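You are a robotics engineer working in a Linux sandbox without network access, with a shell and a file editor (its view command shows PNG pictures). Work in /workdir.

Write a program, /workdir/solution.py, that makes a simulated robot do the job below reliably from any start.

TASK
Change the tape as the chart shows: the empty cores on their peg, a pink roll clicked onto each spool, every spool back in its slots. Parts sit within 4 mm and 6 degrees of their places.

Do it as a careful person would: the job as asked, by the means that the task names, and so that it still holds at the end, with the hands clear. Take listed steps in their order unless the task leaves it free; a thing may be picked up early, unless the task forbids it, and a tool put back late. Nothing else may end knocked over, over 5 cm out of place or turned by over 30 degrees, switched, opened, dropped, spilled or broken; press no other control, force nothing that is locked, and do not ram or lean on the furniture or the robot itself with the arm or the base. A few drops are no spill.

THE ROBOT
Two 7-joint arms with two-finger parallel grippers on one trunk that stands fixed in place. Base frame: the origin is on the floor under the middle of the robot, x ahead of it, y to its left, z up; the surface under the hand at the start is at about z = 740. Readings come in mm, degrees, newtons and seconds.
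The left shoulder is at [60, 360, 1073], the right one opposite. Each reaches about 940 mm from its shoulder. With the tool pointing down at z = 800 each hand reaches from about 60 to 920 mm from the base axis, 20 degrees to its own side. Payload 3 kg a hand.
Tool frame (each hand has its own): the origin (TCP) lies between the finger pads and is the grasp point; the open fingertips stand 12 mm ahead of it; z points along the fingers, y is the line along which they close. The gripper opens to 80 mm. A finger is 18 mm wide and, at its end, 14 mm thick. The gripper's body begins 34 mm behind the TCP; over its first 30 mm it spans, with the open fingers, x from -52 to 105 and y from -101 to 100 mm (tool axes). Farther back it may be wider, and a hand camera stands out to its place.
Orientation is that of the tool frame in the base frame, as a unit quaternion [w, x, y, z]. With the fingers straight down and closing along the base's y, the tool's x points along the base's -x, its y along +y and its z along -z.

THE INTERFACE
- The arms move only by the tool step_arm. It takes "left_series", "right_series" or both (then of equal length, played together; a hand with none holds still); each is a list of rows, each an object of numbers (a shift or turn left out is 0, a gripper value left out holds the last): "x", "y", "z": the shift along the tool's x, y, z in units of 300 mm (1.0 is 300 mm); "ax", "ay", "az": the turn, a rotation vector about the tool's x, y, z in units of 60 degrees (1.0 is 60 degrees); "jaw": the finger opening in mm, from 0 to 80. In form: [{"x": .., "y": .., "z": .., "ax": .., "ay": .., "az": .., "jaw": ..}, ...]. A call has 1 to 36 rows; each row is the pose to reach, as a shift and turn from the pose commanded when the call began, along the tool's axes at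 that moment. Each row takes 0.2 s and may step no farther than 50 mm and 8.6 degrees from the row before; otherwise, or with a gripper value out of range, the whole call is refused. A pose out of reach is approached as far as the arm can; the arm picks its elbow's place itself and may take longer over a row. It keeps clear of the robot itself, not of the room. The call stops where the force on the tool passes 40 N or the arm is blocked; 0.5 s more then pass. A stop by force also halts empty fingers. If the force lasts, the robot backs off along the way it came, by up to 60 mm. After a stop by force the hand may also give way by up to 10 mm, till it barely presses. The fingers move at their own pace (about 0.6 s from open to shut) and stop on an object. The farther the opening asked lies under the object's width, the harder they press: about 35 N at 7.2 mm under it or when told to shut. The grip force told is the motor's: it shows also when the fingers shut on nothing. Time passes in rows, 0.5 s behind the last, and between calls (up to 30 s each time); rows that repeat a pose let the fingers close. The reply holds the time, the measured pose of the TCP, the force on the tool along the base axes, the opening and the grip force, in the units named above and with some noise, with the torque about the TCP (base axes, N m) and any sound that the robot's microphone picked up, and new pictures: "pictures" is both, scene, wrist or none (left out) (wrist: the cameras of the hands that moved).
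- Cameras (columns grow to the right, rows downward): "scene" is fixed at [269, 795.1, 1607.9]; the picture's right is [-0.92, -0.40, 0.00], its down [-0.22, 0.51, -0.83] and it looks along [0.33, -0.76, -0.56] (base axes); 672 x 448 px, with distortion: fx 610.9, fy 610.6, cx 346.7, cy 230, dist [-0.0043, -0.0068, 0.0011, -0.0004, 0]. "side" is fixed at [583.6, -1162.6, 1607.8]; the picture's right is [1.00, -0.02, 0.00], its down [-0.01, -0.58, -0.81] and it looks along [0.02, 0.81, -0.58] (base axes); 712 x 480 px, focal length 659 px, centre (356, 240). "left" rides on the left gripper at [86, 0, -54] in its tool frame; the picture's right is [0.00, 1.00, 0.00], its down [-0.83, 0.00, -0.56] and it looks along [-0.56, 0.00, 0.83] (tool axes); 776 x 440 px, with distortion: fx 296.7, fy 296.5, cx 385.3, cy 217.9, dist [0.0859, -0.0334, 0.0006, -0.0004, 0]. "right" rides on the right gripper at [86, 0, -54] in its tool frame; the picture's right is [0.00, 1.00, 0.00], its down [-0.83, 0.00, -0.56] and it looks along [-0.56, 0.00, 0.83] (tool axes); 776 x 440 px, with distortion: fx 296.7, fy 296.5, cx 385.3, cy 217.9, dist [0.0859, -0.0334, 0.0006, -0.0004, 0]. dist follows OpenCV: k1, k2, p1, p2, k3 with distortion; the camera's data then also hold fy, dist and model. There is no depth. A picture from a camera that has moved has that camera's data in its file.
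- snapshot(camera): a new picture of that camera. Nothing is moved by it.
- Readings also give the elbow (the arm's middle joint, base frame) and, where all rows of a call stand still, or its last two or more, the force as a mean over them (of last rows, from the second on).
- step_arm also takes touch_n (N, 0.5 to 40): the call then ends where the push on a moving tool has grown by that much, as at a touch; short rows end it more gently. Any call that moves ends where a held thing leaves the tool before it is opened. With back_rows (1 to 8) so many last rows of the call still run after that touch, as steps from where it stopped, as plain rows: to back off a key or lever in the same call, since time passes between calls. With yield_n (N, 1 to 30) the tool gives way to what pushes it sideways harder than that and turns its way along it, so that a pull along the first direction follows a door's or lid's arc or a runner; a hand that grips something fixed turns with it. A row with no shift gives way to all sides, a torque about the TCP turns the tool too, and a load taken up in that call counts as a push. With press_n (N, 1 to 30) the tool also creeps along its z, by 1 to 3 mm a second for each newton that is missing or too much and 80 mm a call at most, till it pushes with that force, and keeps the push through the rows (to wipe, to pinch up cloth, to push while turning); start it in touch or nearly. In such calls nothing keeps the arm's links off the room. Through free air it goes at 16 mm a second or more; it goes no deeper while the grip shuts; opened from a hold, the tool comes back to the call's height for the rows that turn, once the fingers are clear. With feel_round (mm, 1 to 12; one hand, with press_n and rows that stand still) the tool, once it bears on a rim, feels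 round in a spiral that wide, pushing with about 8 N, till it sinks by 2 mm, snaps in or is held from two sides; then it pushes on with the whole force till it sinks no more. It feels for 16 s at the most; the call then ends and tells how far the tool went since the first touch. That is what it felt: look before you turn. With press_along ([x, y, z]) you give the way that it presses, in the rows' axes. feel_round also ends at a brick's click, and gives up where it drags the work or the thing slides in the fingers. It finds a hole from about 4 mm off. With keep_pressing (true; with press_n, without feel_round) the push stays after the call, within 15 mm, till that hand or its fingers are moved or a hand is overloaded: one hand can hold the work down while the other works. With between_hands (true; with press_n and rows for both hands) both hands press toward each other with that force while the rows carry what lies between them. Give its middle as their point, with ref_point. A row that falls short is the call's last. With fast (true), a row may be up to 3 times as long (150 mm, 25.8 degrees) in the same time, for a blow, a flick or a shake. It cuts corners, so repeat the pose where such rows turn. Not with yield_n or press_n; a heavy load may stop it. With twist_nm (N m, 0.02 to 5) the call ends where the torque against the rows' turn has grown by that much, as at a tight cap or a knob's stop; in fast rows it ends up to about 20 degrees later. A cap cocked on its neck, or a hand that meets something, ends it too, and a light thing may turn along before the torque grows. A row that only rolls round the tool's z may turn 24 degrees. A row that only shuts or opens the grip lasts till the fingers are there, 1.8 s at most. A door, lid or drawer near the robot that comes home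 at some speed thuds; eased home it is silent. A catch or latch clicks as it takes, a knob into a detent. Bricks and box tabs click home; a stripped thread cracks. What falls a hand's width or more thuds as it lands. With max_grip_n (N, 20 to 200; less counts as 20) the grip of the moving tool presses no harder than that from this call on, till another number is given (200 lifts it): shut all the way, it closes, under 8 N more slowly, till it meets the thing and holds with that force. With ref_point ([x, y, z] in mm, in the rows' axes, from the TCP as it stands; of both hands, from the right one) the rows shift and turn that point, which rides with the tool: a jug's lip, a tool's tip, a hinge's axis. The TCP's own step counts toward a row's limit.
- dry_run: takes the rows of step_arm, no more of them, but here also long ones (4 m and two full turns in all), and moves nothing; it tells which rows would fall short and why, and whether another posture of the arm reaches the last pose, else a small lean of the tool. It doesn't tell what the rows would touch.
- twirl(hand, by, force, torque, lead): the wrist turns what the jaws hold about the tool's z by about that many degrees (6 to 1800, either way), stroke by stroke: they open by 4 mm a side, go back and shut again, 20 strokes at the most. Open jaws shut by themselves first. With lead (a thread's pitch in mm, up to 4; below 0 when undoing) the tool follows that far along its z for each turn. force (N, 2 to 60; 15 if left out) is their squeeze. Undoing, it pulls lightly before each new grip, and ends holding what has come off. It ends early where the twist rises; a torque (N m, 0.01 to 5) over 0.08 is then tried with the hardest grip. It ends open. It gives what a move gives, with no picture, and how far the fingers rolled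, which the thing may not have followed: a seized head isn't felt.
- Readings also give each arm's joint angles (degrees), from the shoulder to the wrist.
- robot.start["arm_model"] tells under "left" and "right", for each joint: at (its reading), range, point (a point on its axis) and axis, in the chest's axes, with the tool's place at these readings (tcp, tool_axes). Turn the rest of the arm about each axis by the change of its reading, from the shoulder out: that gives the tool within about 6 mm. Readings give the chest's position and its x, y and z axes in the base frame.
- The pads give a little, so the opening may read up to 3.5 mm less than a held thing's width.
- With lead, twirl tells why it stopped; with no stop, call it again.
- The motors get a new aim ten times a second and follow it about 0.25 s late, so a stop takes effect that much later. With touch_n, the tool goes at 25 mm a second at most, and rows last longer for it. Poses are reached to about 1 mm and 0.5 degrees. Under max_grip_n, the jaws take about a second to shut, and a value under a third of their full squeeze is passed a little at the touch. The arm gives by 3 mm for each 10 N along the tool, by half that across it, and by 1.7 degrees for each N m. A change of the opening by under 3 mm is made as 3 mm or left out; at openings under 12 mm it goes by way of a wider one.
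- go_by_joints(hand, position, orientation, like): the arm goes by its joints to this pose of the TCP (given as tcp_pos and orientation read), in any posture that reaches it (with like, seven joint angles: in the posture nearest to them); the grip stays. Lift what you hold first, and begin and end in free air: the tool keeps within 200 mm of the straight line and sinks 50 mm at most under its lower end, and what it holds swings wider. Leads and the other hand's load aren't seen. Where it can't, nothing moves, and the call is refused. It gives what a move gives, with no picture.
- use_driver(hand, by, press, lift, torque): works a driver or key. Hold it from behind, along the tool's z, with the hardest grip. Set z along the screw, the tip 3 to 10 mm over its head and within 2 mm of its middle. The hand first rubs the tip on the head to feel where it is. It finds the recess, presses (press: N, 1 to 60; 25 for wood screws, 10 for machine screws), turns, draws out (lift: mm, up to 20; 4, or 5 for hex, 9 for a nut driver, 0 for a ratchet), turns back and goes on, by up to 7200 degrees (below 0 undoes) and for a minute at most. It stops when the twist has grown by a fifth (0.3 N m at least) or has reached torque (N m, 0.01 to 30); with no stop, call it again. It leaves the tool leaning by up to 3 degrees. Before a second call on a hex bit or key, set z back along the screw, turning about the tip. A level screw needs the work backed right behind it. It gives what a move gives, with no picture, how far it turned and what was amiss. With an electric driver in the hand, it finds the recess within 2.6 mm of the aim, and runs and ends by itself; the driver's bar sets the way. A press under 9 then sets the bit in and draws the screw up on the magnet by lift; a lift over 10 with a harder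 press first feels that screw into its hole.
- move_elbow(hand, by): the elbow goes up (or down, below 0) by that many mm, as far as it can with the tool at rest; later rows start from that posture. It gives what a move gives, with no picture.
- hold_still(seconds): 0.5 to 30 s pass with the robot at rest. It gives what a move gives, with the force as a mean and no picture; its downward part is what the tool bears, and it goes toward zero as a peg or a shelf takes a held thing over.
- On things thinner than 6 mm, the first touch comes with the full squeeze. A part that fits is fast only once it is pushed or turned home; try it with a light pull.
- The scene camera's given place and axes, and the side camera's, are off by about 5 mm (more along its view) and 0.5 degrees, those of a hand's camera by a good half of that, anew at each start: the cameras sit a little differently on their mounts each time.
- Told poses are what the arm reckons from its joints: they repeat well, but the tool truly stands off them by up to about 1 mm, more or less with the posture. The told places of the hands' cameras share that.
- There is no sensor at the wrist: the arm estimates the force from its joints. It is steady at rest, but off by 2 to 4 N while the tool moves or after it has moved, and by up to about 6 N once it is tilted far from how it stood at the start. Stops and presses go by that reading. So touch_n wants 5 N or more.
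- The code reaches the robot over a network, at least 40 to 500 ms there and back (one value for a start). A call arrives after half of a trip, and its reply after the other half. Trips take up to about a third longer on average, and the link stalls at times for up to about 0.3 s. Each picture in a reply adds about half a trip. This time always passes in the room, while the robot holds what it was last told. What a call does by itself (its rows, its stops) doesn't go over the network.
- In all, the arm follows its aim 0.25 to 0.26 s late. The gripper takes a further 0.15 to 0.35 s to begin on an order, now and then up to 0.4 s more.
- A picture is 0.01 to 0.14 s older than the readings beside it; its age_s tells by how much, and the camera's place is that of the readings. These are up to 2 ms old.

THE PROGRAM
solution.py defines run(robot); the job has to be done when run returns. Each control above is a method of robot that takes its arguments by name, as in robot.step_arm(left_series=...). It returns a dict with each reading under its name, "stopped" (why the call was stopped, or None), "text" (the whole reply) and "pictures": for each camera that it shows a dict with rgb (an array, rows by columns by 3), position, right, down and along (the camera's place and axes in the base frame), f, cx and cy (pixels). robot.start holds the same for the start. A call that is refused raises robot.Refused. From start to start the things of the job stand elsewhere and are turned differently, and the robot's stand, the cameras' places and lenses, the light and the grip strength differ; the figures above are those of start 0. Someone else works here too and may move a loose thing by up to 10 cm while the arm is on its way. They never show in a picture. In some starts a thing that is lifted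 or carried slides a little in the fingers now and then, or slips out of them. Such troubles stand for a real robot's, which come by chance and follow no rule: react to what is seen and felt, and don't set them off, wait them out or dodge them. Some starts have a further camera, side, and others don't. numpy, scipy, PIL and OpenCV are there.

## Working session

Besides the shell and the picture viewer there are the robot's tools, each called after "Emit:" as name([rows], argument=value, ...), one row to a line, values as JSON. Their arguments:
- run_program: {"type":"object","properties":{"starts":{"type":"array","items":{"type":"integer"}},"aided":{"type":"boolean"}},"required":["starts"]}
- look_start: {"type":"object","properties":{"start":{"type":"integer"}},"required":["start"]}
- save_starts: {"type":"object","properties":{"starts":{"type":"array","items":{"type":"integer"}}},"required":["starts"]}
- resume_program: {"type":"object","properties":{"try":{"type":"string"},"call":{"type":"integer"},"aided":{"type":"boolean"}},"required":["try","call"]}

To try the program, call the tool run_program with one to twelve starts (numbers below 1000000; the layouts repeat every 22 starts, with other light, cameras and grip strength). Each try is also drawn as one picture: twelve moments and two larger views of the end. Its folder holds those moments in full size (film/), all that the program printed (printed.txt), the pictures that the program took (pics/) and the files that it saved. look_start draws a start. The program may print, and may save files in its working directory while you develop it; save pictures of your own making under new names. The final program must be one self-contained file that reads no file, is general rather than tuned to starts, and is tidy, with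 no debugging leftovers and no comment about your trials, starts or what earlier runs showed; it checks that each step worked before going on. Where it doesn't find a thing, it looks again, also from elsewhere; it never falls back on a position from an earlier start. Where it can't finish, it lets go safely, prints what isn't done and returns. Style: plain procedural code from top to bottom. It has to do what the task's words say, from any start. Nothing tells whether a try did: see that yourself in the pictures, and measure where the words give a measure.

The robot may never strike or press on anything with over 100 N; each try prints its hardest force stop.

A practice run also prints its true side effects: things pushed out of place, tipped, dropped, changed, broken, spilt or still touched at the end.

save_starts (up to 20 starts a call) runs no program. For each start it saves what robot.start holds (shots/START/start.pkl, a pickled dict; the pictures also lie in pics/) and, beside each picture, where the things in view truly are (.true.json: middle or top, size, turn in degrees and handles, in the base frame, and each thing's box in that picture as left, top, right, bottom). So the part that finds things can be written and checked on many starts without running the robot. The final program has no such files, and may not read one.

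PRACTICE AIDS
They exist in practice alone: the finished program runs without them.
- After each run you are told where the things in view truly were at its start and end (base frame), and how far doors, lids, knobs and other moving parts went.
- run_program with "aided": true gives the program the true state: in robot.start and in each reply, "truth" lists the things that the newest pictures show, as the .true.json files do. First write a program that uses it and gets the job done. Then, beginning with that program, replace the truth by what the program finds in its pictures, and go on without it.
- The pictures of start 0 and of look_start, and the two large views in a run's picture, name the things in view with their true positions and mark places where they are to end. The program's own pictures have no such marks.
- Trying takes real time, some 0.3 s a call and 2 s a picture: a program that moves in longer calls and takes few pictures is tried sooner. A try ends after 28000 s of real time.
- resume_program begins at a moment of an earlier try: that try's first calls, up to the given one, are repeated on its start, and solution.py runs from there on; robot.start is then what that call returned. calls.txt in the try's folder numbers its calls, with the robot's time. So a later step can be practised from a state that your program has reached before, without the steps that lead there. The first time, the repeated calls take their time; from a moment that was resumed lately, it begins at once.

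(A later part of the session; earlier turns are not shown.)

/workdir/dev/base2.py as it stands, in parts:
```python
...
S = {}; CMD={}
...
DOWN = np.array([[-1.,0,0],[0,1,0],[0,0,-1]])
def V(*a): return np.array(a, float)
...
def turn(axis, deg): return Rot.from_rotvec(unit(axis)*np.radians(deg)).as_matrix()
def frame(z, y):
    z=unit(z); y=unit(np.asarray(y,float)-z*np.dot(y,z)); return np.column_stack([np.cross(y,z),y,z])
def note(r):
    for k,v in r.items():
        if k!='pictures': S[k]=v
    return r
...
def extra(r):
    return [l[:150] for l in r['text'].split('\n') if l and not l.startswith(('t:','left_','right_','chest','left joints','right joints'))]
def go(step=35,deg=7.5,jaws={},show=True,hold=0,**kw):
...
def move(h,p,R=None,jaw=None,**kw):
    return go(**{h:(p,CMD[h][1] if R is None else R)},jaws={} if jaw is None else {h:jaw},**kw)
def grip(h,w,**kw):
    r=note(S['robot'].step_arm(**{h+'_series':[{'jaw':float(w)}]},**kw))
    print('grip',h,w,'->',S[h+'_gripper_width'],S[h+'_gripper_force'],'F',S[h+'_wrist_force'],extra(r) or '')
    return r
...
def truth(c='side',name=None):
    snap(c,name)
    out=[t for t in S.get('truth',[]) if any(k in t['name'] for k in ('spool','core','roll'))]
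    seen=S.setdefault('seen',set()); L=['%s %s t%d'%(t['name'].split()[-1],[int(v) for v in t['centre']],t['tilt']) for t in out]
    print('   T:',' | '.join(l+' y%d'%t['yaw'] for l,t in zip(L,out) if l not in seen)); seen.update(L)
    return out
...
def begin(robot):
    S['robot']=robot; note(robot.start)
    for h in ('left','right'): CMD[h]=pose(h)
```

View /workdir/start0/pics/000_scene.png

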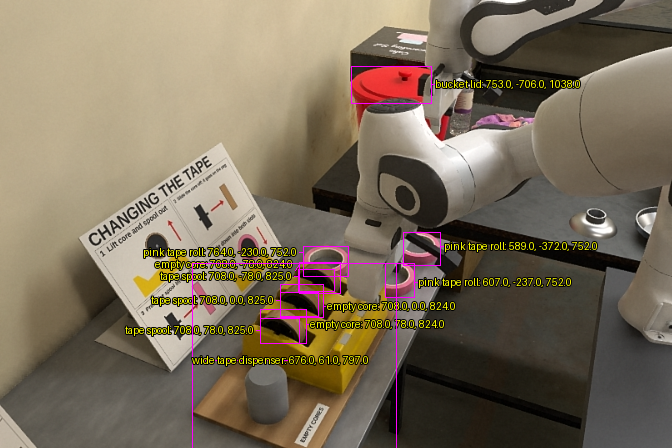

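View /workdir/start0/pics/000_side.png

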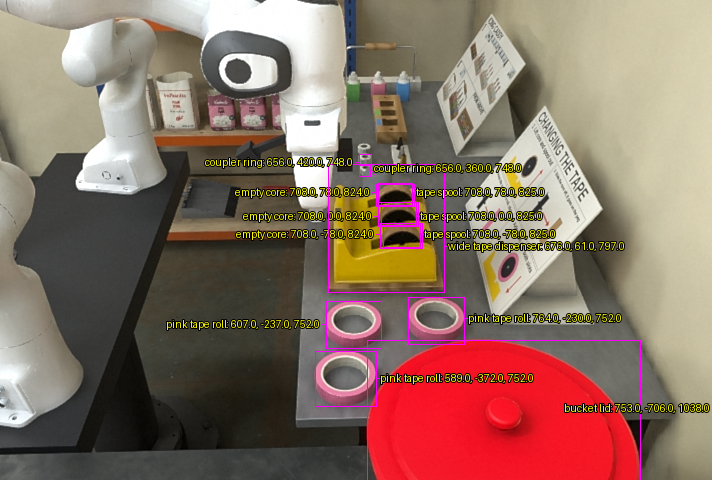

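```bash
cd /workdir; cat dev/kin.py; cat dev/mont.py; cat dev/ld.py; cat dev/tri.py; cat dev/e6.py
```

```text
import pickle, numpy as np
from scipy.spatial.transform import Rotation as Rot
from scipy.optimize import least_squares
from base2 import V,unit,turn,frame,DOWN,X,Y,Z
M=pickle.load(open('/workdir/shots/0/start.pkl','rb'))['arm_model']
def fk(h,q,full=False):
    m=M[h]; R=np.eye(3); t=np.zeros(3); pts=[];ax=[]
    for a,p,q0,qi in zip(m['axis'],m['point'],m['at'],q):
        a=unit(a);p=np.array(p); pts.append(R@p+t+V(0,0,1073)); ax.append(R@a)
        Ri=Rot.from_rotvec(a*np.radians(qi-q0)).as_matrix()
        t=R@(p-Ri@p)+t; R=R@Ri
    P=R@np.array(m['tcp'])+t+V(0,0,1073); O=R@np.array(m['tool_axes']).T
    return (P,O,np.array(pts),np.array(ax)) if full else (P,O)
def ik(h,p,R,q0,w=0.02):
    rg=np.array(M[h]['range']); mid=rg.mean(1); half=(rg[:,1]-rg[:,0])/2
    def f(q):
        P,O=fk(h,q); return np.r_[P-p,np.degrees(Rot.from_matrix(O@R.T).as_rotvec())*3,w*50*((q-mid)/half)**3]
    s=least_squares(f,np.clip(q0,rg[:,0]+1,rg[:,1]-1),bounds=(rg[:,0],rg[:,1]))
    q=s.x; return q,np.linalg.norm(s.fun[:6]),np.min(np.minimum(q-rg[:,0],rg[:,1]-q))
if __name__=='__main__':
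    for py in (196,146):
      for psi in (0,10,20,30,45,60):
        for pitch in (0,15):
            d=turn(Z,psi)@turn(Y,pitch)@X; up=turn(Z,psi)@turn(Y,pitch)@Z
            R=frame(d,up); p=V(670,py,875)-38*d
            for q0 in ([10,32,28,98,42,35,31],[60,60,-40,90,120,0,20],[20,60,40,110,0,0,45]):
                q,e,m=ik('right',p,R,np.array(q0,float))
                print(py,psi,pitch,q.round(),'err %.1f margin %.0f'%(e,m),fk('right',q,True)[2][3].round())
import sys,pickle,glob,os
from PIL import Image, ImageDraw
import numpy as np
def load(f):
    if f.endswith('.pkl'): return Image.fromarray(pickle.load(open(f,'rb'))['pic']['rgb'])
    return Image.open(f).convert('RGB')
def mont(files,cols=2,gamma=1.0,scale=1.0,out='/tmp/m.png',crop=None):
    ims=[load(f) for f in files]
    if crop: ims=[i.crop(crop) for i in ims]
    ims=[i.resize((int(i.width*scale),int(i.height*scale)),Image.BICUBIC) for i in ims]
    w=max(i.width for i in ims);h=max(i.height for i in ims)
    W=Image.new('RGB',(w*cols,h*((len(ims)+cols-1)//cols)))
    for k,(i,f) in enumerate(zip(ims,files)):
        i=Image.fromarray((255*(np.array(i)/255)**gamma).astype('uint8'))
        ImageDraw.Draw(i).text((3,3),f[-28:],fill=(0,255,0))
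        W.paste(i,(w*(k%cols),h*(k//cols)))
    W.save(out)
if __name__=='__main__':
    import argparse
    a=argparse.ArgumentParser();a.add_argument('f',nargs='+');a.add_argument('-c',type=int,default=2);a.add_argument('-g',type=float,default=1);a.add_argument('-s',type=float,default=1);a.add_argument('-o',default='/tmp/m.png');a.add_argument('-b',default=None)
    a=a.parse_args();mont(a.f,a.c,a.g,a.s,a.o,tuple(map(int,a.b.split(','))) if a.b else None)
import pickle,glob,numpy as np,cv2
from scipy.spatial.transform import Rotation as Rot
from tri import K,ray,proj,tri,hit
BA=pickle.load(open('/workdir/dev/ba.pkl','rb'))
CR=np.array([[0,-.8271,-.562],[1,0,0],[0,-.562,.8271]])
def tool(d,h):
    w,x,y,z=d['S'][h+'_orientation']; return np.array(d['S'][h+'_tcp_pos']),Rot.from_quat([x,y,z,w]).as_matrix()
def L(run,name,h,frame='base',ba=None):
    d=pickle.load(open(f'/workdir/runs/{run}/{name}.pkl','rb')); p=dict(d['pic']); x=BA[ba or run,h]
    C=np.column_stack([p['right'],p['down'],p['along']]); c=p['position']+C@x[:3]; C=C@Rot.from_rotvec(np.radians(x[3:])).as_matrix()
    if frame=='tool':
        c=np.array([86.,0,-54])+CR@x[:3]; C=CR@Rot.from_rotvec(np.radians(x[3:])).as_matrix()
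    p['position']=c; p['right'],p['down'],p['along']=C.T; p['w']=d['S'][h+'_gripper_width']; return p
import pickle, numpy as np, cv2
np.set_printoptions(precision=2, suppress=True, linewidth=160)
def P(f): return pickle.load(open(f,'rb'))['pic']
def K(p): return np.array([[p['f'],0,p['cx']],[0,p.get('fy',p['f']),p['cy']],[0,0,1.]]), np.array(p.get('dist',np.zeros(5)),float)
def ray(p,uv):
    k,d=K(p); n=cv2.undistortPoints(np.array(uv,float).reshape(-1,1,2),k,d).reshape(-1,2)
    r=n[:,:1]*p['right']+n[:,1:]*p['down']+p['along']; return r/np.linalg.norm(r,axis=1,keepdims=True)
def proj(p,X):
    k,d=K(p); X=np.atleast_2d(X)-p['position']; C=np.c_[X@p['right'],X@p['down'],X@p['along']]
    return cv2.projectPoints(C.astype(float),np.zeros(3),np.zeros(3),k,d)[0].reshape(-1,2)
def tri(obs):
    A=np.zeros((3,3));b=np.zeros(3)
    for p,uv in obs:
        r=ray(p,uv)[0];M=np.eye(3)-np.outer(r,r);A+=M;b+=M@p['position']
    X=np.linalg.solve(A,b); return X,[np.round(proj(p,X)[0]-uv,1) for p,uv in obs]
def hit(p,uv,z,axis=2):
    r=ray(p,uv); t=(z-p['position'][axis])/r[:,axis]; return p['position']+t[:,None]*r
def run(robot):
    begin(robot)
    p,LH=pose('left'); RH=pose('right')[1]
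    fine('left',V(649.5,0,1020),turn(V(1,0,0),-6.5)@LH); truth()
    fine('right',V(650,-65,1064),RH); truth()
    for y in (-58,-54,-50,-47,-44,-42,-40,-38,-36):
        r=move('right',V(650,y,1064),RH,step=2); truth()
        if S['right_wrist_force'][1]<-9: break
    snap('right','h0'); snap('left','h1')
    grip('right',24); truth()
    move('right',V(650,-70,1064),RH,step=10); truth(); snap('right','h2')
    fine('right',V(650,-70,1020),RH,jaw=78); snap('right','h3')
    for y in (-55,-50,-47,-44,-42,-40,-38,-36,-34,-32,-30,-28):
        r=move('right',V(650,y,1020),RH,step=2); print(pose('left')[0],S['left_wrist_force'],S['left_gripper_width']); truth()
        if r['stopped']: break
    snap('right','h4'); snap('left','h5')
    move('right',V(650,-70,1020),RH,step=10); truth(); snap('right','h6'); snap('left','h7')
```

```bash
cd /workdir; cat >> dev/base2.py <<'EOF'
def look(name,*hands):
    r=note(S['robot'].step_arm(**{h+'_series':[{}] for h in hands},pictures='wrist'))
    for h in hands:
        pickle.dump(dict(pic=r['pictures'][h],S={k:v for k,v in S.items() if k!='robot'}),open(f'{name}_{h[0]}.pkl','wb'))
    out=[t for t in S.get('truth',[]) if any(k in t['name'] for k in ('spool','core','roll'))]
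    seen=S.setdefault('seen',set()); L=['%s %s t%d'%(t['name'].split()[-1],[int(v) for v in t['centre']],t['tilt']) for t in out]
    print('   T',name,' | '.join(l for l in L if l not in seen),extra(r)[:0]); seen.update(L)
    return out
def see(name,h,kind,p,*more):
    L=[V(*t['centre']) for t in look(name,h,*more) if kind in t['name']]
    q=min(L,key=lambda q:np.linalg.norm(q-p)) if L else V(0,0,0)
    if np.linalg.norm(q-p)>1.9: print('   !!!! OFF',kind,'by',q-p)
    if np.linalg.norm(q-p)>30 and kind!='roll': raise RuntimeError('lost')
    return q
EOF
cat > dev/a2.py <<'EOF'
def run(robot):
    begin(robot)
    try: job(robot)
    except RuntimeError as e:
        print('ABORT',e); truth('side'); truth('scene')
def job(robot):
    T=S['truth']
    spools=sorted([V(*t['centre']) for t in T if 'spool' in t['name']],key=lambda p:p[1])
    mid=spools[1]; peg=mid+V(-38,196,21)
    LH=frame(-Y,X); RH=frame(Y,Z)
    meet=mid+V(-58,-20,175)
    park=meet+V(0,190,0)
    go(left=(V(600,250,1030),turn(Z,-45)@DOWN),right=(V(600,-300,1050),DOWN))
    go(left=(park,LH),jaws={'left':24})
    for k,c in enumerate(spools):
        print('=== spool',k)
        move('left',c*V(0,1,0)+meet*V(1,0,1)+V(0,220,0),LH,jaw=24)
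        move('right',c+V(0,0,130),DOWN,jaw=50); look(f's{k}_00','right')
        move('right',c+V(0,0,38)); look(f's{k}_01','right')
        grip('right',0); look(f's{k}_01b','right')
        move('right',c+V(0,0,38+90),step=15); see(f's{k}_02','right','spool',c+V(0,0,90))
        move('right',meet+V(0,0,38)); 
        move('left',meet+V(0,90,0),LH,jaw=24); hh=see(f's{k}_03','left','spool',meet,'right')
        move('left',hh+V(0,45,0),LH);  look(f's{k}_04','left')
        move('left',hh+V(0,16.5,0),LH,step=6)
        grip('left',0); look(f's{k}_05','left')
        grip('right',50)
        move('right',meet+V(0,0,100),step=20); see(f's{k}_06','left','spool',hh)
        go(right=(V(620,-300,1000),turn(Z,45)@DOWN),jaws={'right':40})
        def tip(th,dy,dz,**kw):
            R=turn(X,th)@LH; C=peg+V(0,dy,dz); move('left',C-16.5*R[:,2],R,**kw); return C
        tip(0,45,110); look(f's{k}_07a','left')
        tip(20,45,60); look(f's{k}_07b','left')
        C=tip(30,29.4,33); see(f's{k}_07c','left','spool',C)
        for th,dy,dz in ((45,17.6,31),(60,8.1,27),(75,1.4,26),(90,0,25)):
            tip(th,dy,dz,deg=5); look(f's{k}_08_{th}','left'); truth('scene',f's{k}_08_{th}_s')
        tip(90,0,90); look(f's{k}_09','left'); truth('scene',f's{k}_09_s')
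        tip(45,0,130)
        move('left',meet+V(0,16.5,0),LH); sp=see(f's{k}_11','left','spool',meet)
        rolls=[V(*t['centre']) for t in look(f's{k}_12','right') if 'roll' in t['name'] and t['centre'][2]<770]
        r=max(rolls,key=lambda p:p[1])
        G=turn(Z,100)@DOWN
        move('right',r+45*G[:,1]+V(0,0,110),G); r=see(f's{k}_13','right','roll',r)
        move('right',r+45*G[:,1]+V(0,0,40),G)
        move('right',r+45*G[:,1]+V(0,0,15),G,step=10)
        grip('right',0)
        move('right',r+45*G[:,1]+V(0,0,135),G,step=20); see(f's{k}_14','right','roll',r+V(0,0,120))
        move('right',sp+V(0,-190,45),turn(X,45)@turn(Z,45)@DOWN)
        move('right',sp+V(0,-75,45),RH); q=see(f's{k}_15','right','roll',sp+V(0,-60,0))
        if np.linalg.norm(q-sp-V(0,-60,0))>30: raise RuntimeError('roll lost')
        off=CMD['right'][0]-q
        sp=see(f's{k}_16','left','spool',sp)
        move('right',sp+off+V(0,-30,0),RH); look(f's{k}_16b','right','left')
        move('right',sp+off+V(0,-9,0),RH,step=4); look(f's{k}_17','right','left')
        grip('right',24)
        move('right',sp+off+V(0,-40,0),RH,step=10)
        move('right',sp+V(0,-60,0),RH,jaw=78); look(f's{k}_18','right','left')
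        move('right',sp+V(0,-34,0),RH,step=10)
        for y in (-14,-9,-6,-3):
            res=move('right',sp+V(0,y,0),RH,step=3)
            if 'snap' in res['text'] or res['stopped']: break
        move('right',sp+V(0,-70,0),RH,step=10); sp=see(f's{k}_19','right','spool',sp,'left')
        move('right',sp+V(0,-90,110),turn(X,45)@DOWN,jaw=50)
        move('right',sp+V(0,0,110),DOWN); sp=see(f's{k}_20','right','spool',sp)
        move('right',sp+V(0,1,40),DOWN,step=15)
        grip('right',0); grip('left',24)
        move('left',CMD['left'][0]+V(0,70,0),step=10); q=see(f's{k}_21','left','spool',sp,'right'); off=CMD['right'][0]-q
        move('left',c*V(0,1,0)+meet*V(1,0,1)+V(0,220,0),LH)
        move('right',c+off+V(0,0,100),DOWN); q=see(f's{k}_22','right','spool',c+V(0,0,100)); off=CMD['right'][0]-q
        move('right',c+off+V(0,0,25),DOWN,step=15); look(f's{k}_23','right')
        move('right',c+off+V(0,0,-6),DOWN,step=3,touch_n=6); look(f's{k}_24','right')
        grip('right',50)
        move('right',c+V(0,0,150),DOWN,step=20); see(f's{k}_25','right','spool',c)
    move('right',V(560,-300,1050),DOWN)
EOF
cat dev/base2.py dev/a2.py > solution.py
```

```text
(no output)
```

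Emit:
run_program(starts=[0], aided=true)

```text
start 0: the program ran to its end; ended at 382 s after 273 calls; force stops 0; side effects: none; picture: runs/011_start0/film.png
truly, at the start (base frame, mm): tape spool middle [708.0, 78.0, 825.0], turned 155.0 degrees; empty core middle [708.0, 78.0, 824.0], turned 108.0 degrees; tape spool middle [708.0, 0.0, 825.0], turned 155.0 degrees; empty core middle [708.0, 0.0, 824.0], turned 108.0 degrees; tape spool middle [708.0, -78.0, 825.0], turned 156.0 degrees; empty core middle [708.0, -78.0, 824.0], turned 108.0 degrees; pink tape roll middle [607.0, -237.0, 752.0], turned -7.0 degrees; pink tape roll middle [764.0, -230.0, 752.0], turned 43.0 degrees; pink tape roll middle [589.0, -372.0, 752.0], turned 175.0 degrees; wide tape dispenser middle [676.0, 61.0, 797.0], turned -90.0 degrees; coupler ring middle [656.0, 360.0, 748.0], turned -90.0 degrees; bucket lid middle [753.0, -706.0, 1038.0], turned 0.0 degrees; coupler ring middle [656.0, 420.0, 748.0], turned -90.0 degrees
truly, at the end (base frame, mm): tape spool middle [708.0, 79.0, 825.0], turned 180.0 degrees; empty core middle [701.0, 303.0, 752.0], turned -130.0 degrees; tape spool middle [709.0, 0.0, 825.0], turned -180.0 degrees; empty core middle [676.0, 192.0, 790.0], turned 114.0 degrees; tape spool middle [708.0, -77.0, 825.0], turned 180.0 degrees; empty core middle [673.0, 195.0, 766.0], turned 90.0 degrees; pink tape roll middle [709.0, -2.0, 824.0], turned -180.0 degrees; pink tape roll middle [708.0, -80.0, 824.0], turned 0.0 degrees; pink tape roll middle [709.0, 77.0, 824.0], turned 0.0 degrees; coupler ring middle [656.0, 360.0, 748.0], turned -90.0 degrees; gold icing tip middle [756.0, 375.0, 767.0], turned -90.0 degrees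; coupler ring middle [656.0, 420.0, 748.0], turned -90.0 degrees; silver icing tip middle [756.0, 425.0, 767.0], turned -90.0 degrees; nozzle stand middle [756.0, 425.0, 751.0], turned -90.0 degrees; coupler ring middle [656.0, 480.0, 748.0], turned -90.0 degrees; black icing tip middle [756.0, 475.0, 767.0], turned -90.0 degrees
 w 78.4 q [-19, 33, 30, 110, 85, 73, -50] 
   T s2_18 roll [650, -35, 1000] t89 []
342 r [ 650.  -60. 1000.] e [ 0.2 -0.5 -0.2] 0.3 F [-1.0, -2.9, -0.9] w 78.4 q [-17, 34, 31, 109, 86, 71, -50] 
344 r [ 650.  -40. 1000.] e [ 1.5 -5.8 -0.1] 0.5 F [-0.4, -12.2, -2.8] w 78.4 q [-16, 35, 32, 109, 88, 69, -50] 
345 r [ 650.  -35. 1000.] e [ 2.4 -7.9 -0.3] 0.5 F [-0.3, -16.3, -2.8] w 78.4 q [-16, 35, 32, 108, 88, 69, -50] 
346 r [ 650.  -32. 1000.] e [ 2.9 -9.3 -0.6] 0.6 F [-0.9, -18.6, -2.4] w 78.4 q [-15, 35, 32, 108, 88, 69, -50] 
346 r [ 650.  -29. 1000.] e [  3.3 -10.9  -1. ] 0.8 F [-1.3, -21.0, -2.4] w 78.4 q [-15, 35, 32, 108, 88, 68, -51] 
348 r [ 650.  -96. 1000.] e [-0.3  0.7 -0.2] 0.3 F [-1.2, -2.3, -0.1] w 78.4 q [-20, 33, 30, 111, 85, 74, -50] 
   T s2_19  []
352 r [ 650. -116. 1110.] e [-0.1 -0.4  0.2] 0.5 F [-1.6, -2.4, -0.8] w 50.4 q [-10, 11, 24, 108, 46, 60, -10] 
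354 r [ 650.  -26. 1110.] e [-0.1 -1.2  0.4] 0.3 F [0.4, -1.4, -1.4] w 50.4 q [14, 24, 20, 82, -8, 76, 34] 
   T s2_20 spool [650, -27, 999] t90 []
356 r [ 650.  -26. 1039.] e [0.1 0.1 0.3] 0.1 F [-1.0, 0.1, -0.6] w 50.4 q [14, 26, 19, 89, -9, 67, 35] 
grip right 0 -> 25.7 35.2 F [-0.7, 0.4, -0.4] 
grip left 24 -> 24.2 0.1 F [-1.6, 0.4, 1.5] 
361 l [ 650.    66.4 1000.1] e [ 0.1 -0.5  0. ] 0.1 F [-2.0, 0.1, 0.8] w 24.3 q [29, 32, -23, 110, 105, 93, -139] 
   T s2_21 spool [650, -27, 999] t91 []
364 l [ 650.  298. 1000.] e [-0.6 -0.5 -0.4] 0.3 F [-3.3, -0.8, 1.4] w 24.3 q [13, 36, -33, 107, 91, 114, -141] 
366 r [708.   79.  965.1] e [-0.3  0.7  0.7] 0.2 F [-1.6, 2.1, -0.1] w 25.7 q [26, 54, 16, 52, -14, 75, 39] 
   T s2_22 spool [707, 78, 925] t91 | roll [707, 77, 925] t89 []
369 r [708.9  79.2 890.3] e [-0.2  0.7  0.7] 0.2 F [-0.5, -0.4, -1.8] w 25.7 q [26, 58, 16, 56, -14, 68, 40] 
   T s2_23 spool [709, 78, 850] t91 | roll [709, 77, 850] t89 []
373 r [708.9  79.2 859.3] e [-0.1  0.4  5.6] 0.1 F [-0.2, 1.4, 1.0] w 25.7 q [26, 60, 15, 56, -14, 65, 40] ["stopped in row 11 (right hand): the force on the tool changed by as much as was asked; the commanded pose now lies on the row's line, as far along as "]
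   T s2_24 spool [709, 78, 825] t91 | roll [709, 77, 825] t89 []
grip right 50 -> 49.8 0.1 F [0.7, 1.1, 0.6] 
377 r [708.  78. 975.] e [-0.2 -0.4 -1.5] 0.4 F [-0.1, 0.9, -2.0] w 49.8 q [26, 54, 16, 52, -13, 76, 38] 
   T s2_25 spool [708, 79, 825] t90 | roll [709, 77, 824] t90 []
382 r [ 560. -300. 1050.] e [ 0.5 -0.8 -1.1] 0.4 F [-1.5, 1.2, -1.4] w 49.8 q [-2, -6, 9, 129, 2, 57, 6]
```

```bash
cd /workdir; cat runs/011_start0/printed.txt | cut -c1-220 | head -190
```

```text
2 l [ 600.  250. 1030.] e [-0.1  0.3  0.3] 0.4 F [-1.2, 0.3, 0.8] w 80.0 q [16, 3, -5, 121, 1, 56, -34] 
2 r [ 600. -300. 1050.] e [ 0.3 -0.2 -0.1] 0.0 F [-0.6, -2.1, 0.1] w 80.0 q [4, 0, 2, 121, 0, 58, 6] 
6 l [ 650.  170. 1000.] e [ 0.3  0.8 -0.2] 0.2 F [-1.5, -1.0, 2.0] w 24.1 q [-2, 29, 1, 111, 88, 91, -140] 
=== spool 0
6 l [ 650.  142. 1000.] e [0.3 0.7 0. ] 0.2 F [-2.0, -0.6, 1.4] w 24.1 q [-1, 29, 2, 111, 90, 88, -140] 
9 r [708. -78. 955.] e [-0.3  0.   0.8] 0.2 F [-0.3, -1.4, 0.2] w 50.1 q [18, 35, 8, 86, -5, 60, 26] 
   T s0_00 spool [708, 78, 825] t90 | core [708, 78, 824] t90 | spool [708, 0, 825] t90 | core [708, 0, 824] t90 | spool [708, -78, 825] t90 | core [708, -78, 824] t90 | roll [607, -237, 752] t0 | roll [764, -230, 752] t
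11 r [708. -78. 863.] e [-0.6  0.8  0.7] 0.0 F [-0.4, 0.7, -0.4] w 50.1 q [18, 42, 7, 88, -6, 50, 27] 
   T s0_01  []
grip right 0 -> 25.5 34.8 F [0.0, 0.8, -0.7] 
   T s0_01b spool [708, -79, 825] t90 | core [708, -79, 824] t90 []
17 r [708. -78. 953.] e [ 0.  -0.3  0. ] 0.0 F [-1.6, 1.0, -1.6] w 25.5 q [18, 35, 7, 86, -5, 59, 26] 
   T s0_02 spool [708, -80, 915] t90 | core [708, -79, 914] t90 []
   !!!! OFF spool by [ 0. -2.  0.]
20 r [ 650.  -20. 1038.] e [-0.3 -0.2  0.2] 0.0 F [-0.7, 0.1, -0.1] w 25.5 q [22, 25, 10, 89, -4, 66, 33] 
21 l [ 650.   70. 1000.] e [ 0.  -0.3 -0.6] 0.0 F [-2.6, -0.1, 1.7] w 24.1 q [6, 30, 4, 110, 96, 83, -140] 
   T s0_03 spool [650, -22, 1000] t90 | core [650, -21, 999] t90 []
   !!!! OFF spool by [ 0. -2.  0.]
23 l [ 650.   23. 1000.] e [ 0.3  0.7 -0.2] 0.2 F [-2.4, -0.2, 1.7] w 24.1 q [8, 31, 6, 108, 98, 79, -140] 
   T s0_04  []
26 l [ 650.    -5.5 1000. ] e [-0.1 -0.5 -0.1] 0.0 F [-1.6, 0.1, 1.0] w 24.1 q [10, 32, 7, 106, 100, 76, -140] 
grip left 0 -> 14.8 34.6 F [-0.9, 0.0, 1.0] 
   T s0_05  []
grip right 50 -> 50.4 0.1 F [-0.6, 0.1, -0.3] 
31 r [ 650.  -20. 1100.] e [ 0.  -0.2 -0.3] 0.2 F [-0.9, -0.1, -2.3] w 50.4 q [22, 24, 10, 82, -4, 74, 32] 
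   T s0_06 spool [650, -22, 999] t90 []
34 r [ 620. -300. 1000.] e [ 0.   0.3 -0.5] 0.3 F [-1.0, 1.6, -1.2] w 40.6 q [2, 7, 4, 121, -1, 52, -39] 
37 l [670.  257.5 956. ] e [-0.6  0.   0. ] 0.0 F [-1.0, -0.7, 1.7] w 14.8 q [-7, 38, -4, 103, 84, 99, -142] 
   T s0_07a spool [669, 242, 956] t90 | core [669, 242, 955] t90 []
39 l [670.  256.5 911.6] e [ 0.9 -0.3  0.4] 0.2 F [-1.5, 0.1, 1.3] w 14.8 q [0, 35, -8, 105, 75, 82, -140] 
   T s0_07b spool [671, 242, 906] t110 | core [671, 242, 906] t110 []
42 l [670.  239.7 887.2] e [0.5 0.7 0.1] 0.1 F [0.0, -0.1, 1.1] w 14.8 q [5, 34, -9, 107, 72, 72, -138] 
   T s0_07c spool [670, 227, 879] t120 | core [670, 224, 878] t115 []
44 l [670.  225.3 888.7] e [-0.7  0.   0.1] 0.2 F [-0.1, -0.7, -0.1] w 14.8 q [13, 30, -11, 110, 63, 60, -130] 
   T s0_08_45 spool [669, 214, 878] t135 | core [673, 196, 766] t180 []
   T: 
46 l [670.  212.3 887.3] e [0.  0.3 0. ] 0.2 F [0.3, 0.0, 0.1] w 14.8 q [21, 28, -14, 110, 51, 50, -118] 
   T s0_08_60 spool [670, 204, 874] t150 []
   T: 
49 l [670.  201.7 887.9] e [ 0.1  0.2 -0.2] 0.2 F [-0.3, 0.2, 0.1] w 14.8 q [32, 29, -21, 110, 36, 46, -103] 
   T s0_08_75 spool [670, 198, 873] t165 []
   T: 
52 l [670.  196.  887.5] e [ 0.1 -0.4  0.3] 0.2 F [0.4, -0.6, 0.8] w 14.8 q [41, 31, -28, 108, 20, 46, -87] 
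   T s0_08_90 spool [670, 196, 872] t180 []
   T: 
54 l [670.  196.  952.5] e [ 0.  -0.3 -0.2] 0.2 F [0.3, -0.1, 0.8] w 14.8 q [44, 25, -32, 107, 17, 53, -85] 
   T s0_09 spool [670, 196, 936] t180 []
   T: 
58 l [670.  207.7 987.7] e [ 0.  -1.   0.6] 0.3 F [-1.2, -0.2, 0.0] w 14.8 q [21, 21, -20, 109, 60, 66, -121] 
60 l [ 650.    -3.5 1000. ] e [0.7 0.6 0.2] 0.0 F [-1.5, 1.1, 2.0] w 14.8 q [19, 32, -3, 106, 103, 80, -139] 
   T s0_11 spool [650, -18, 999] t90 []
   !!!! OFF spool by [ 0.  2. -1.]
   T s0_12  []
64 r [ 719.7 -237.8  862. ] e [-0.3  0.  -0.3] 0.2 F [-1.3, -1.3, 0.1] w 40.6 q [0, 36, 11, 99, -10, 46, -84] 
   T s0_13 spool [650, -19, 999] t90 []
67 r [ 719.7 -237.8  792. ] e [ 0.2 -0.1  0.3] 0.3 F [-1.6, -0.1, 0.1] w 40.6 q [1, 44, 10, 97, -11, 40, -83] 
68 r [ 719.7 -237.8  767. ] e [ 0.6  0.2 -0.1] 0.3 F [-1.4, -0.4, -0.7] w 40.6 q [2, 47, 10, 96, -12, 38, -83] 
grip right 0 -> 14.3 35.1 F [-1.4, -0.2, -0.7] 
72 r [ 719.7 -237.8  887. ] e [-0.7 -0.7 -0.5] 0.4 F [-0.3, -0.3, -1.7] w 14.3 q [0, 34, 12, 99, -9, 48, -84] 
   T s0_14 roll [763, -230, 872] t0 []
75 r [ 650. -208. 1044.] e [-0.3 -0.3 -1.1] 0.3 F [0.6, -0.3, -1.3] w 14.3 q [-18, 13, 23, 113, 47, 61, -67] 
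78 r [ 650.  -93. 1044.] e [ 0.  -0.9  0. ] 0.4 F [-0.2, -2.9, -3.4] w 14.3 q [-21, 28, 31, 112, 86, 75, -46] 
   T s0_15 roll [651, -79, 1000] t90 []
   T s0_16  []
81 r [ 649.   -63.3 1043. ] e [-0.6 -0.   0.4] 0.1 F [-0.2, -2.1, -0.9] w 14.3 q [-18, 29, 32, 111, 87, 72, -47] 
   T s0_16b roll [649, -49, 999] t90 []
84 r [ 649.   -42.3 1043. ] e [ 0.2 -0.5  0.3] 0.1 F [-1.0, -4.3, -1.1] w 14.3 q [-16, 30, 33, 110, 88, 70, -47] 
   T s0_17 roll [650, -28, 999] t90 []
grip right 24 -> 24.3 0.0 F [-0.9, -4.7, -0.2] 
89 r [ 649.   -73.3 1043. ] e [-0.1  0.7  0. ] 0.4 F [-1.2, -1.9, -0.2] w 24.3 q [-19, 28, 32, 111, 87, 73, -47] 
90 r [650. -79. 999.] e [-0.5 -0.3 -0.4] 0.2 F [-0.2, -2.1, -0.2] w 78.1 q [-18, 33, 30, 110, 85, 73, -50] 
   T s0_18 roll [650, -27, 998] t91 []
93 r [650. -53. 999.] e [ 0.1  0.2 -0.1] 0.2 F [-0.9, -4.4, 0.6] w 78.1 q [-16, 34, 31, 109, 87, 70, -50] 
95 r [650. -33. 999.] e [ 1.7 -5.4 -0.2] 0.2 F [-0.9, -12.0, -0.5] w 78.1 q [-15, 35, 32, 108, 88, 69, -50] 
96 r [650. -28. 999.] e [ 2.6 -7.7 -0.4] 0.2 F [-0.8, -16.4, -0.5] w 78.1 q [-15, 35, 32, 108, 88, 68, -50] 
97 r [650. -25. 999.] e [ 2.8 -9.  -0.6] 0.4 F [-1.0, -19.4, -0.9] w 78.1 q [-14, 35, 32, 108, 88, 68, -50] 
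98 r [650. -22. 999.] e [  3.1 -10.7  -0.7] 0.4 F [-1.0, -21.7, -0.3] w 78.1 q [-14, 35, 32, 108, 88, 68, -50] 
100 r [650. -89. 999.] e [-0.4  0.3  0.2] 0.2 F [-2.1, -1.0, -2.2] w 78.1 q [-19, 33, 30, 110, 85, 74, -50] 
   T s0_19 roll [650, -20, 999] t90 []
104 r [ 650. -109. 1109.] e [ 0.3 -0.2  0.1] 0.1 F [-1.7, -1.0, 0.2] w 50.1 q [-9, 11, 24, 107, 46, 60, -9] 
106 r [ 650.  -19. 1109.] e [0.1 0.  0.2] 0.3 F [-1.1, 0.7, -0.5] w 50.1 q [15, 24, 19, 81, -8, 76, 34] 
   T s0_20 roll [650, -20, 998] t90 []
108 r [ 650.  -18. 1039.] e [ 0.3 -0.3  0. ] 0.3 F [-0.3, 0.2, -0.5] w 50.1 q [15, 26, 18, 88, -9, 67, 35] 
grip right 0 -> 25.7 34.8 F [-0.3, 0.0, -0.7] 
grip left 24 -> 23.8 0.0 F [-2.6, -1.0, 0.9] 
113 l [ 650.2   66.7 1000.1] e [-0.   0.5  0.4] 0.0 F [-2.8, -1.7, 1.3] w 23.8 q [14, 30, -5, 110, 99, 86, -140] 
   T s0_21 spool [650, -19, 998] t91 | roll [650, -20, 998] t89 []
116 l [ 650.  142. 1000.] e [-0.5 -0.1 -0.3] 0.2 F [-0.8, -1.0, 1.3] w 23.8 q [10, 29, -10, 111, 94, 93, -140] 
117 r [708.1 -77.1 966. ] e [ 0.2  0.4 -0.1] 0.4 F [-1.5, 0.3, -1.2] w 25.7 q [11, 35, 16, 86, -10, 61, 29] 
   T s0_22 spool [708, -78, 925] t91 | roll [708, -79, 924] t89 []
120 r [708.2 -77.  891. ] e [ 0.3  0.6 -0.6] 0.3 F [0.0, 1.0, 0.1] w 25.7 q [12, 40, 14, 88, -11, 53, 30] 
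   T s0_23 spool [708, -78, 850] t91 | roll [708, -79, 850] t89 []
124 r [708.2 -77.  860. ] e [0.  0.2 5.7] 0.4 F [-1.4, 1.1, 0.8] w 25.7 q [12, 42, 14, 88, -12, 51, 30] ["stopped in row 11 (right hand): the force on the tool changed by as much as was asked; the commanded pose now lies
   T s0_24 spool [708, -78, 825] t91 | roll [708, -79, 825] t89 []
grip right 50 -> 49.7 0.0 F [-1.7, 0.4, 0.7] 
128 r [708. -78. 975.] e [ 0.3  0.1 -0.8] 0.3 F [1.0, -0.6, -1.4] w 49.7 q [12, 34, 15, 85, -9, 62, 28] 
   T s0_25 spool [709, 78, 825] t90 | spool [709, 0, 825] t90 | spool [708, -77, 825] t90 | roll [708, -80, 824] t90 []
=== spool 1
130 l [ 650.  220. 1000.] e [-0.5 -0.6  0.3] 0.0 F [-1.5, -0.2, 1.7] w 23.8 q [4, 30, -13, 110, 89, 100, -140] 
132 r [708.   0. 955.] e [-0.4 -0.1  0.4] 0.5 F [-1.0, -1.1, -1.5] w 49.7 q [19, 43, 15, 74, -11, 66, 34] 
   T s1_00 core [709, 78, 824] t90 | core [709, 0, 824] t90 []
134 r [708.   0. 863.] e [-0.7 -0.  -0.1] 0.3 F [-1.3, -0.4, -0.3] w 49.7 q [20, 49, 13, 76, -12, 56, 35] 
   T s1_01  []
grip right 0 -> 25.6 35.1 F [-1.4, -0.3, 0.1] 
   T s1_01b spool [709, -1, 825] t90 | core [709, -1, 824] t90 []
140 r [708.   0. 953.] e [-0.5  0.1  0.2] 0.1 F [-0.4, 0.2, -1.4] w 25.6 q [19, 43, 14, 74, -10, 65, 34] 
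   T s1_02 spool [709, -1, 915] t90 | core [709, -1, 914] t90 []
143 r [ 650.  -20. 1038.] e [-0.8 -0.4  0.5] 0.1 F [-1.1, 0.1, -1.1] w 25.6 q [17, 26, 16, 89, -7, 67, 34] 
144 l [ 650.   70. 1000.] e [-0.3  0.7 -0.6] 0.0 F [-2.3, 0.4, 1.4] w 23.8 q [15, 30, -7, 110, 99, 87, -140] 
   T s1_03 spool [651, -22, 999] t90 | core [651, -21, 999] t90 []
   !!!! OFF spool by [ 1. -2. -1.]
147 l [651.  23. 999.] e [ 0.7  0.3 -0.5] 0.2 F [-1.6, -0.8, 2.4] w 23.8 q [17, 32, -4, 107, 102, 83, -139] 
   T s1_04 core [651, -22, 998] t90 []
149 l [651.   -5.5 999. ] e [ 0.5  3.7 -0.8] 0.0 F [-0.9, 4.8, 1.9] w 23.8 q [19, 32, -3, 106, 103, 80, -139] 
grip left 0 -> 14.3 35.1 F [-2.6, 5.0, 1.4] 
   T s1_05 spool [652, -25, 999] t90 | core [652, -25, 998] t90 []
grip right 50 -> 49.7 0.1 F [0.1, 0.2, -0.7] 
155 r [ 650.  -20. 1100.] e [-0.8 -0.6 -0.5] 0.2 F [2.1, 0.0, -1.1] w 49.7 q [17, 24, 16, 82, -7, 75, 34] 
   T s1_06 spool [651, -29, 999] t89 | core [651, -29, 998] t89 []
   !!!! OFF spool by [ 0. -7.  0.]
159 r [ 620. -300. 1000.] e [ 1.1 -0.1 -0.3] 0.4 F [0.1, -0.1, 0.3] w 39.6 q [-4, 7, 11, 121, -1, 52, -38] 
161 l [670.  257.5 956. ] e [-0.2 -0.7  0.4] 0.2 F [-2.6, -1.4, 1.6] w 14.3 q [1, 39, -13, 103, 87, 102, -142] 
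   T s1_07a spool [670, 233, 956] t89 | core [670, 233, 956] t89 []
163 l [670.  256.5 911.6] e [ 0.  -0.3 -0. ] 0.1 F [-1.5, 0.0, 1.2] w 14.3 q [8, 36, -17, 105, 79, 86, -141] 
   T s1_07b spool [670, 234, 904] t109 | core [669, 233, 904] t108 []
166 l [670.  239.7 887.2] e [-0.1 -1.1  0.5] 0.1 F [-2.3, 0.8, 1.0] w 14.3 q [14, 35, -20, 106, 76, 77, -139] 
   T s1_07c spool [670, 218, 876] t119 | core [670, 215, 874] t123 []
   !!!! OFF spool by [ 0.  -7.4 -3. ]
168 l [670.  225.3 888.7] e [-0.3 -0.1  0.4] 0.3 F [-0.8, 0.6, 1.0] w 14.3 q [23, 31, -22, 109, 68, 64, -132] 
   T s1_08_45 spool [670, 208, 873] t134 | core [670, 205, 869] t139 []
   T: 
170 l [670.  212.3 887.3] e [ 0.6 -0.7  0.1] 0.2 F [-0.2, 0.0, 0.4] w 14.3 q [31, 30, -26, 110, 56, 54, -121] 
   T s1_08_60 spool [671, 200, 867] t151 | core [670, 198, 862] t155 []
   T: 
173 l [670.  201.7 887.9] e [ 0.1 -0.5 -0. ] 0.2 F [-0.1, -0.1, -0.4] w 14.3 q [42, 31, -32, 110, 43, 48, -107] 
   T s1_08_75 spool [670, 195, 866] t166 | core [670, 194, 860] t170 []
   T: 
176 l [670.  196.  887.5] e [-0.1  0.5 -0.1] 0.2 F [0.9, -0.3, 0.5] w 14.3 q [50, 34, -39, 108, 28, 48, -93] 
   T s1_08_90 spool [669, 196, 864] t179 | core [677, 193, 790] t180 []
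   T: 
178 l [670.  196.  952.5] e [-0.3  0.  -0.4] 0.3 F [0.7, -0.3, 0.5] w 14.3 q [54, 29, -43, 106, 24, 55, -90] 
   T s1_09 spool [670, 196, 929] t179 []
   T: 
182 l [670.  207.7 987.7] e [ 0.  -0.8  0.7] 0.1 F [-1.5, -1.6, 0.1] w 14.3 q [30, 22, -29, 109, 63, 68, -122] 
184 l [ 650.    -3.5 1000. ] e [-0.2  0.7  0. ] 0.1 F [-2.4, 0.6, 1.0] w 14.3 q [27, 32, -13, 106, 107, 84, -138] 
   T s1_11 spool [649, -26, 1000] t91 []
   !!!! OFF spool by [-1. -6.  0.]
   T s1_12  []
188 r [ 562.7 -244.8  862. ] e [ 0.2 -0.2 -0.2] 0.3 F [0.7, 0.5, -0.3] w 39.6 q [-4, 16, 16, 134, -9, 31, -81] 
   T s1_13  []
190 r [ 562.7 -244.8  792. ] e [ 0.2  0.  -0.6] 0.3 F [-0.9, 0.7, 0.0] w 39.6 q [-2, 26, 13, 133, -15, 22, -77] 
192 r [ 562.7 -244.8  767. ] e [ 0.2 -0.8  0.1] 0.4 F [0.6, -0.7, 0.2] w 39.6 q [0, 30, 11, 132, -16, 20, -76] 
grip right 0 -> 14.4 35.5 F [0.9, -0.8, 0.1] 
195 r [ 562.7 -244.8  887. ] e [-0.1 -0.2  0.2] 0.3 F [-0.1, 1.2, -2.1] w 14.4 q [-6, 12, 18, 134, -7, 34, -82] 
   T s1_14 roll [606, -237, 872] t0 []
199 r [ 649. -216. 1045.] e [ 0.4  0.1 -0.1] 0.3 F [-1.1, -1.1, -1.9] w 14.4 q [-18, 13, 22, 113, 47, 62, -67] 
202 r [ 649. -101. 1045.] e [ 1.1 -1.2 -0.1] 0.2 F [-1.4, -1.7, -0.8] w 14.4 q [-20, 27, 29, 112, 86, 76, -46] 
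   T s1_15 roll [650, -87, 1001] t90 []
   T s1_16  []
204 r [ 648.3  -70.4 1044. ] e [ 0.4 -0.4 -0.2] 0.2 F [-1.2, -3.4, -2.2] w 14.4 q [-18, 28, 30, 111, 88, 73, -46] 
   T s1_16b spool [649, -27, 1000] t91 | roll [649, -55, 1000] t90 []
208 r [ 648.3  -49.4 1044. ] e [ 0.2 -1.4 -0.3] 0.1 F [0.4, -5.7, -3.3] w 14.4 q [-16, 29, 31, 110, 88, 71, -47] 
   T s1_17 roll [649, -36, 1000] t90 []
grip right 24 -> 24.2 0.0 F [0.2, -6.5, -0.8] 
211 r [ 648.3  -80.4 1044. ] e [0.6 0.6 0.5] 0.3 F [-0.6, -3.7, -1.7] w 24.4 q [-18, 28, 30, 111, 87, 74, -46] 
213 r [ 649.  -86. 1000.] e [-0.3 -0.4 -0.5] 0.1 F [-1.0, -3.2, -1.3] w 78.4 q [-18, 33, 29, 111, 86, 74, -50] 
   T s1_18 spool [649, -27, 1000] t90 | roll [649, -36, 999] t91 []
215 r [ 649.  -60. 1000.] e [ 0.3  0.  -0.2] 0.1 F [-0.5, -3.3, 0.2] w 78.4 q [-16, 34, 30, 110, 87, 72, -50] 
218 r [ 649.  -40. 1000.] e [ 2.3 -5.9 -0.5] 0.4 F [0.8, -12.5, -0.5] w 78.5 q [-15, 34, 30, 109, 88, 70, -51] 
219 r [ 649.  -35. 1000.] e [ 2.9 -8.2 -0.9] 0.4 F [1.4, -16.3, -0.8] w 78.5 q [-14, 34, 30, 108, 88, 70, -51] 
220 r [ 649.  -32. 1000.] e [ 3.  -9.6 -0.8] 0.6 F [1.7, -19.0, -0.5] w 78.5 q [-14, 34, 30, 108, 88, 69, -51] 
220 r [ 649.  -29. 1000.] e [  3.4 -10.9  -1.1] 0.6 F [1.6, -21.2, -0.5] w 78.5 q [-14, 34, 30, 108, 89, 69, -51] 
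222 r [ 649.  -96. 1000.] e [-0.2 -0.3  0. ] 0.1 F [-2.2, -1.4, -0.1] w 78.4 q [-19, 32, 28, 111, 85, 75, -50] 
   T s1_19 spool [650, -26, 1000] t90 | roll [650, -28, 1000] t90 []
226 r [ 650. -116. 1110.] e [1.2 0.3 0.6] 0.3 F [-0.6, -0.7, 0.3] w 50.4 q [-8, 11, 23, 107, 47, 61, -10] 
228 r [ 650.  -26. 1110.] e [0.1 0.2 0. ] 0.4 F [-0.5, 0.1, -0.4] w 50.4 q [15, 24, 19, 81, -8, 76, 34] 
   T s1_20 roll [649, -28, 999] t90 []
231 r [ 649.  -26. 1040.] e [-0.3  0.  -0.4] 0.5 F [0.1, -0.8, -1.1] w 50.4 q [15, 25, 18, 89, -8, 67, 34] 
grip right 0 -> 25.7 35.7 F [0.2, -1.3, -1.0] 
grip left 24 -> 24.2 0.0 F [-1.9, -0.3, 1.3] 
236 l [ 649.9   66.7 1000. ] e [-0.5 -0.1 -0.1] 0.3 F [-0.3, -0.4, 1.9] w 24.3 q [22, 30, -15, 110, 102, 90, -139] 
   T s1_21 spool [649, -27, 999] t91 | roll [649, -28, 999] t89 []
239 l [ 650.  220. 1000.] e [ 0.2 -0.4  0.3] 0.2 F [-2.4, -1.1, 0.9] w 24.3 q [12, 32, -22, 110, 92, 103, -140] 
240 r [707.9   1.  965.9] e [-0.1  1.   0.3] 0.3 F [-1.4, 0.3, -0.1] w 25.7 q [18, 42, 16, 73, -11, 66, 35] 
   T s1_22 spool [708, 0, 925] t91 | roll [708, -1, 925] t89 []
243 r [707.9   1.3 891. ] e [ 0.3 -0.5  0. ] 0.3 F [-0.7, -0.3, -1.3] w 25.7 q [19, 47, 14, 76, -12, 58, 35] 
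   T s1_23 spool [709, 0, 850] t91 | roll [709, -1, 850] t89 []
247 r [707.9   1.3 860. ] e [0.2 0.  5.5] 0.2 F [-0.5, -0.7, -1.1] w 25.7 q [18, 49, 15, 76, -14, 56, 36] ["stopped in row 11 (right hand): the force on the tool changed by as much as was asked; the commanded pose now li
   T s1_24 spool [709, 0, 825] t91 | roll [708, -1, 825] t89 []
grip right 50 -> 49.7 0.0 F [-0.5, -0.9, -1.0] 
```

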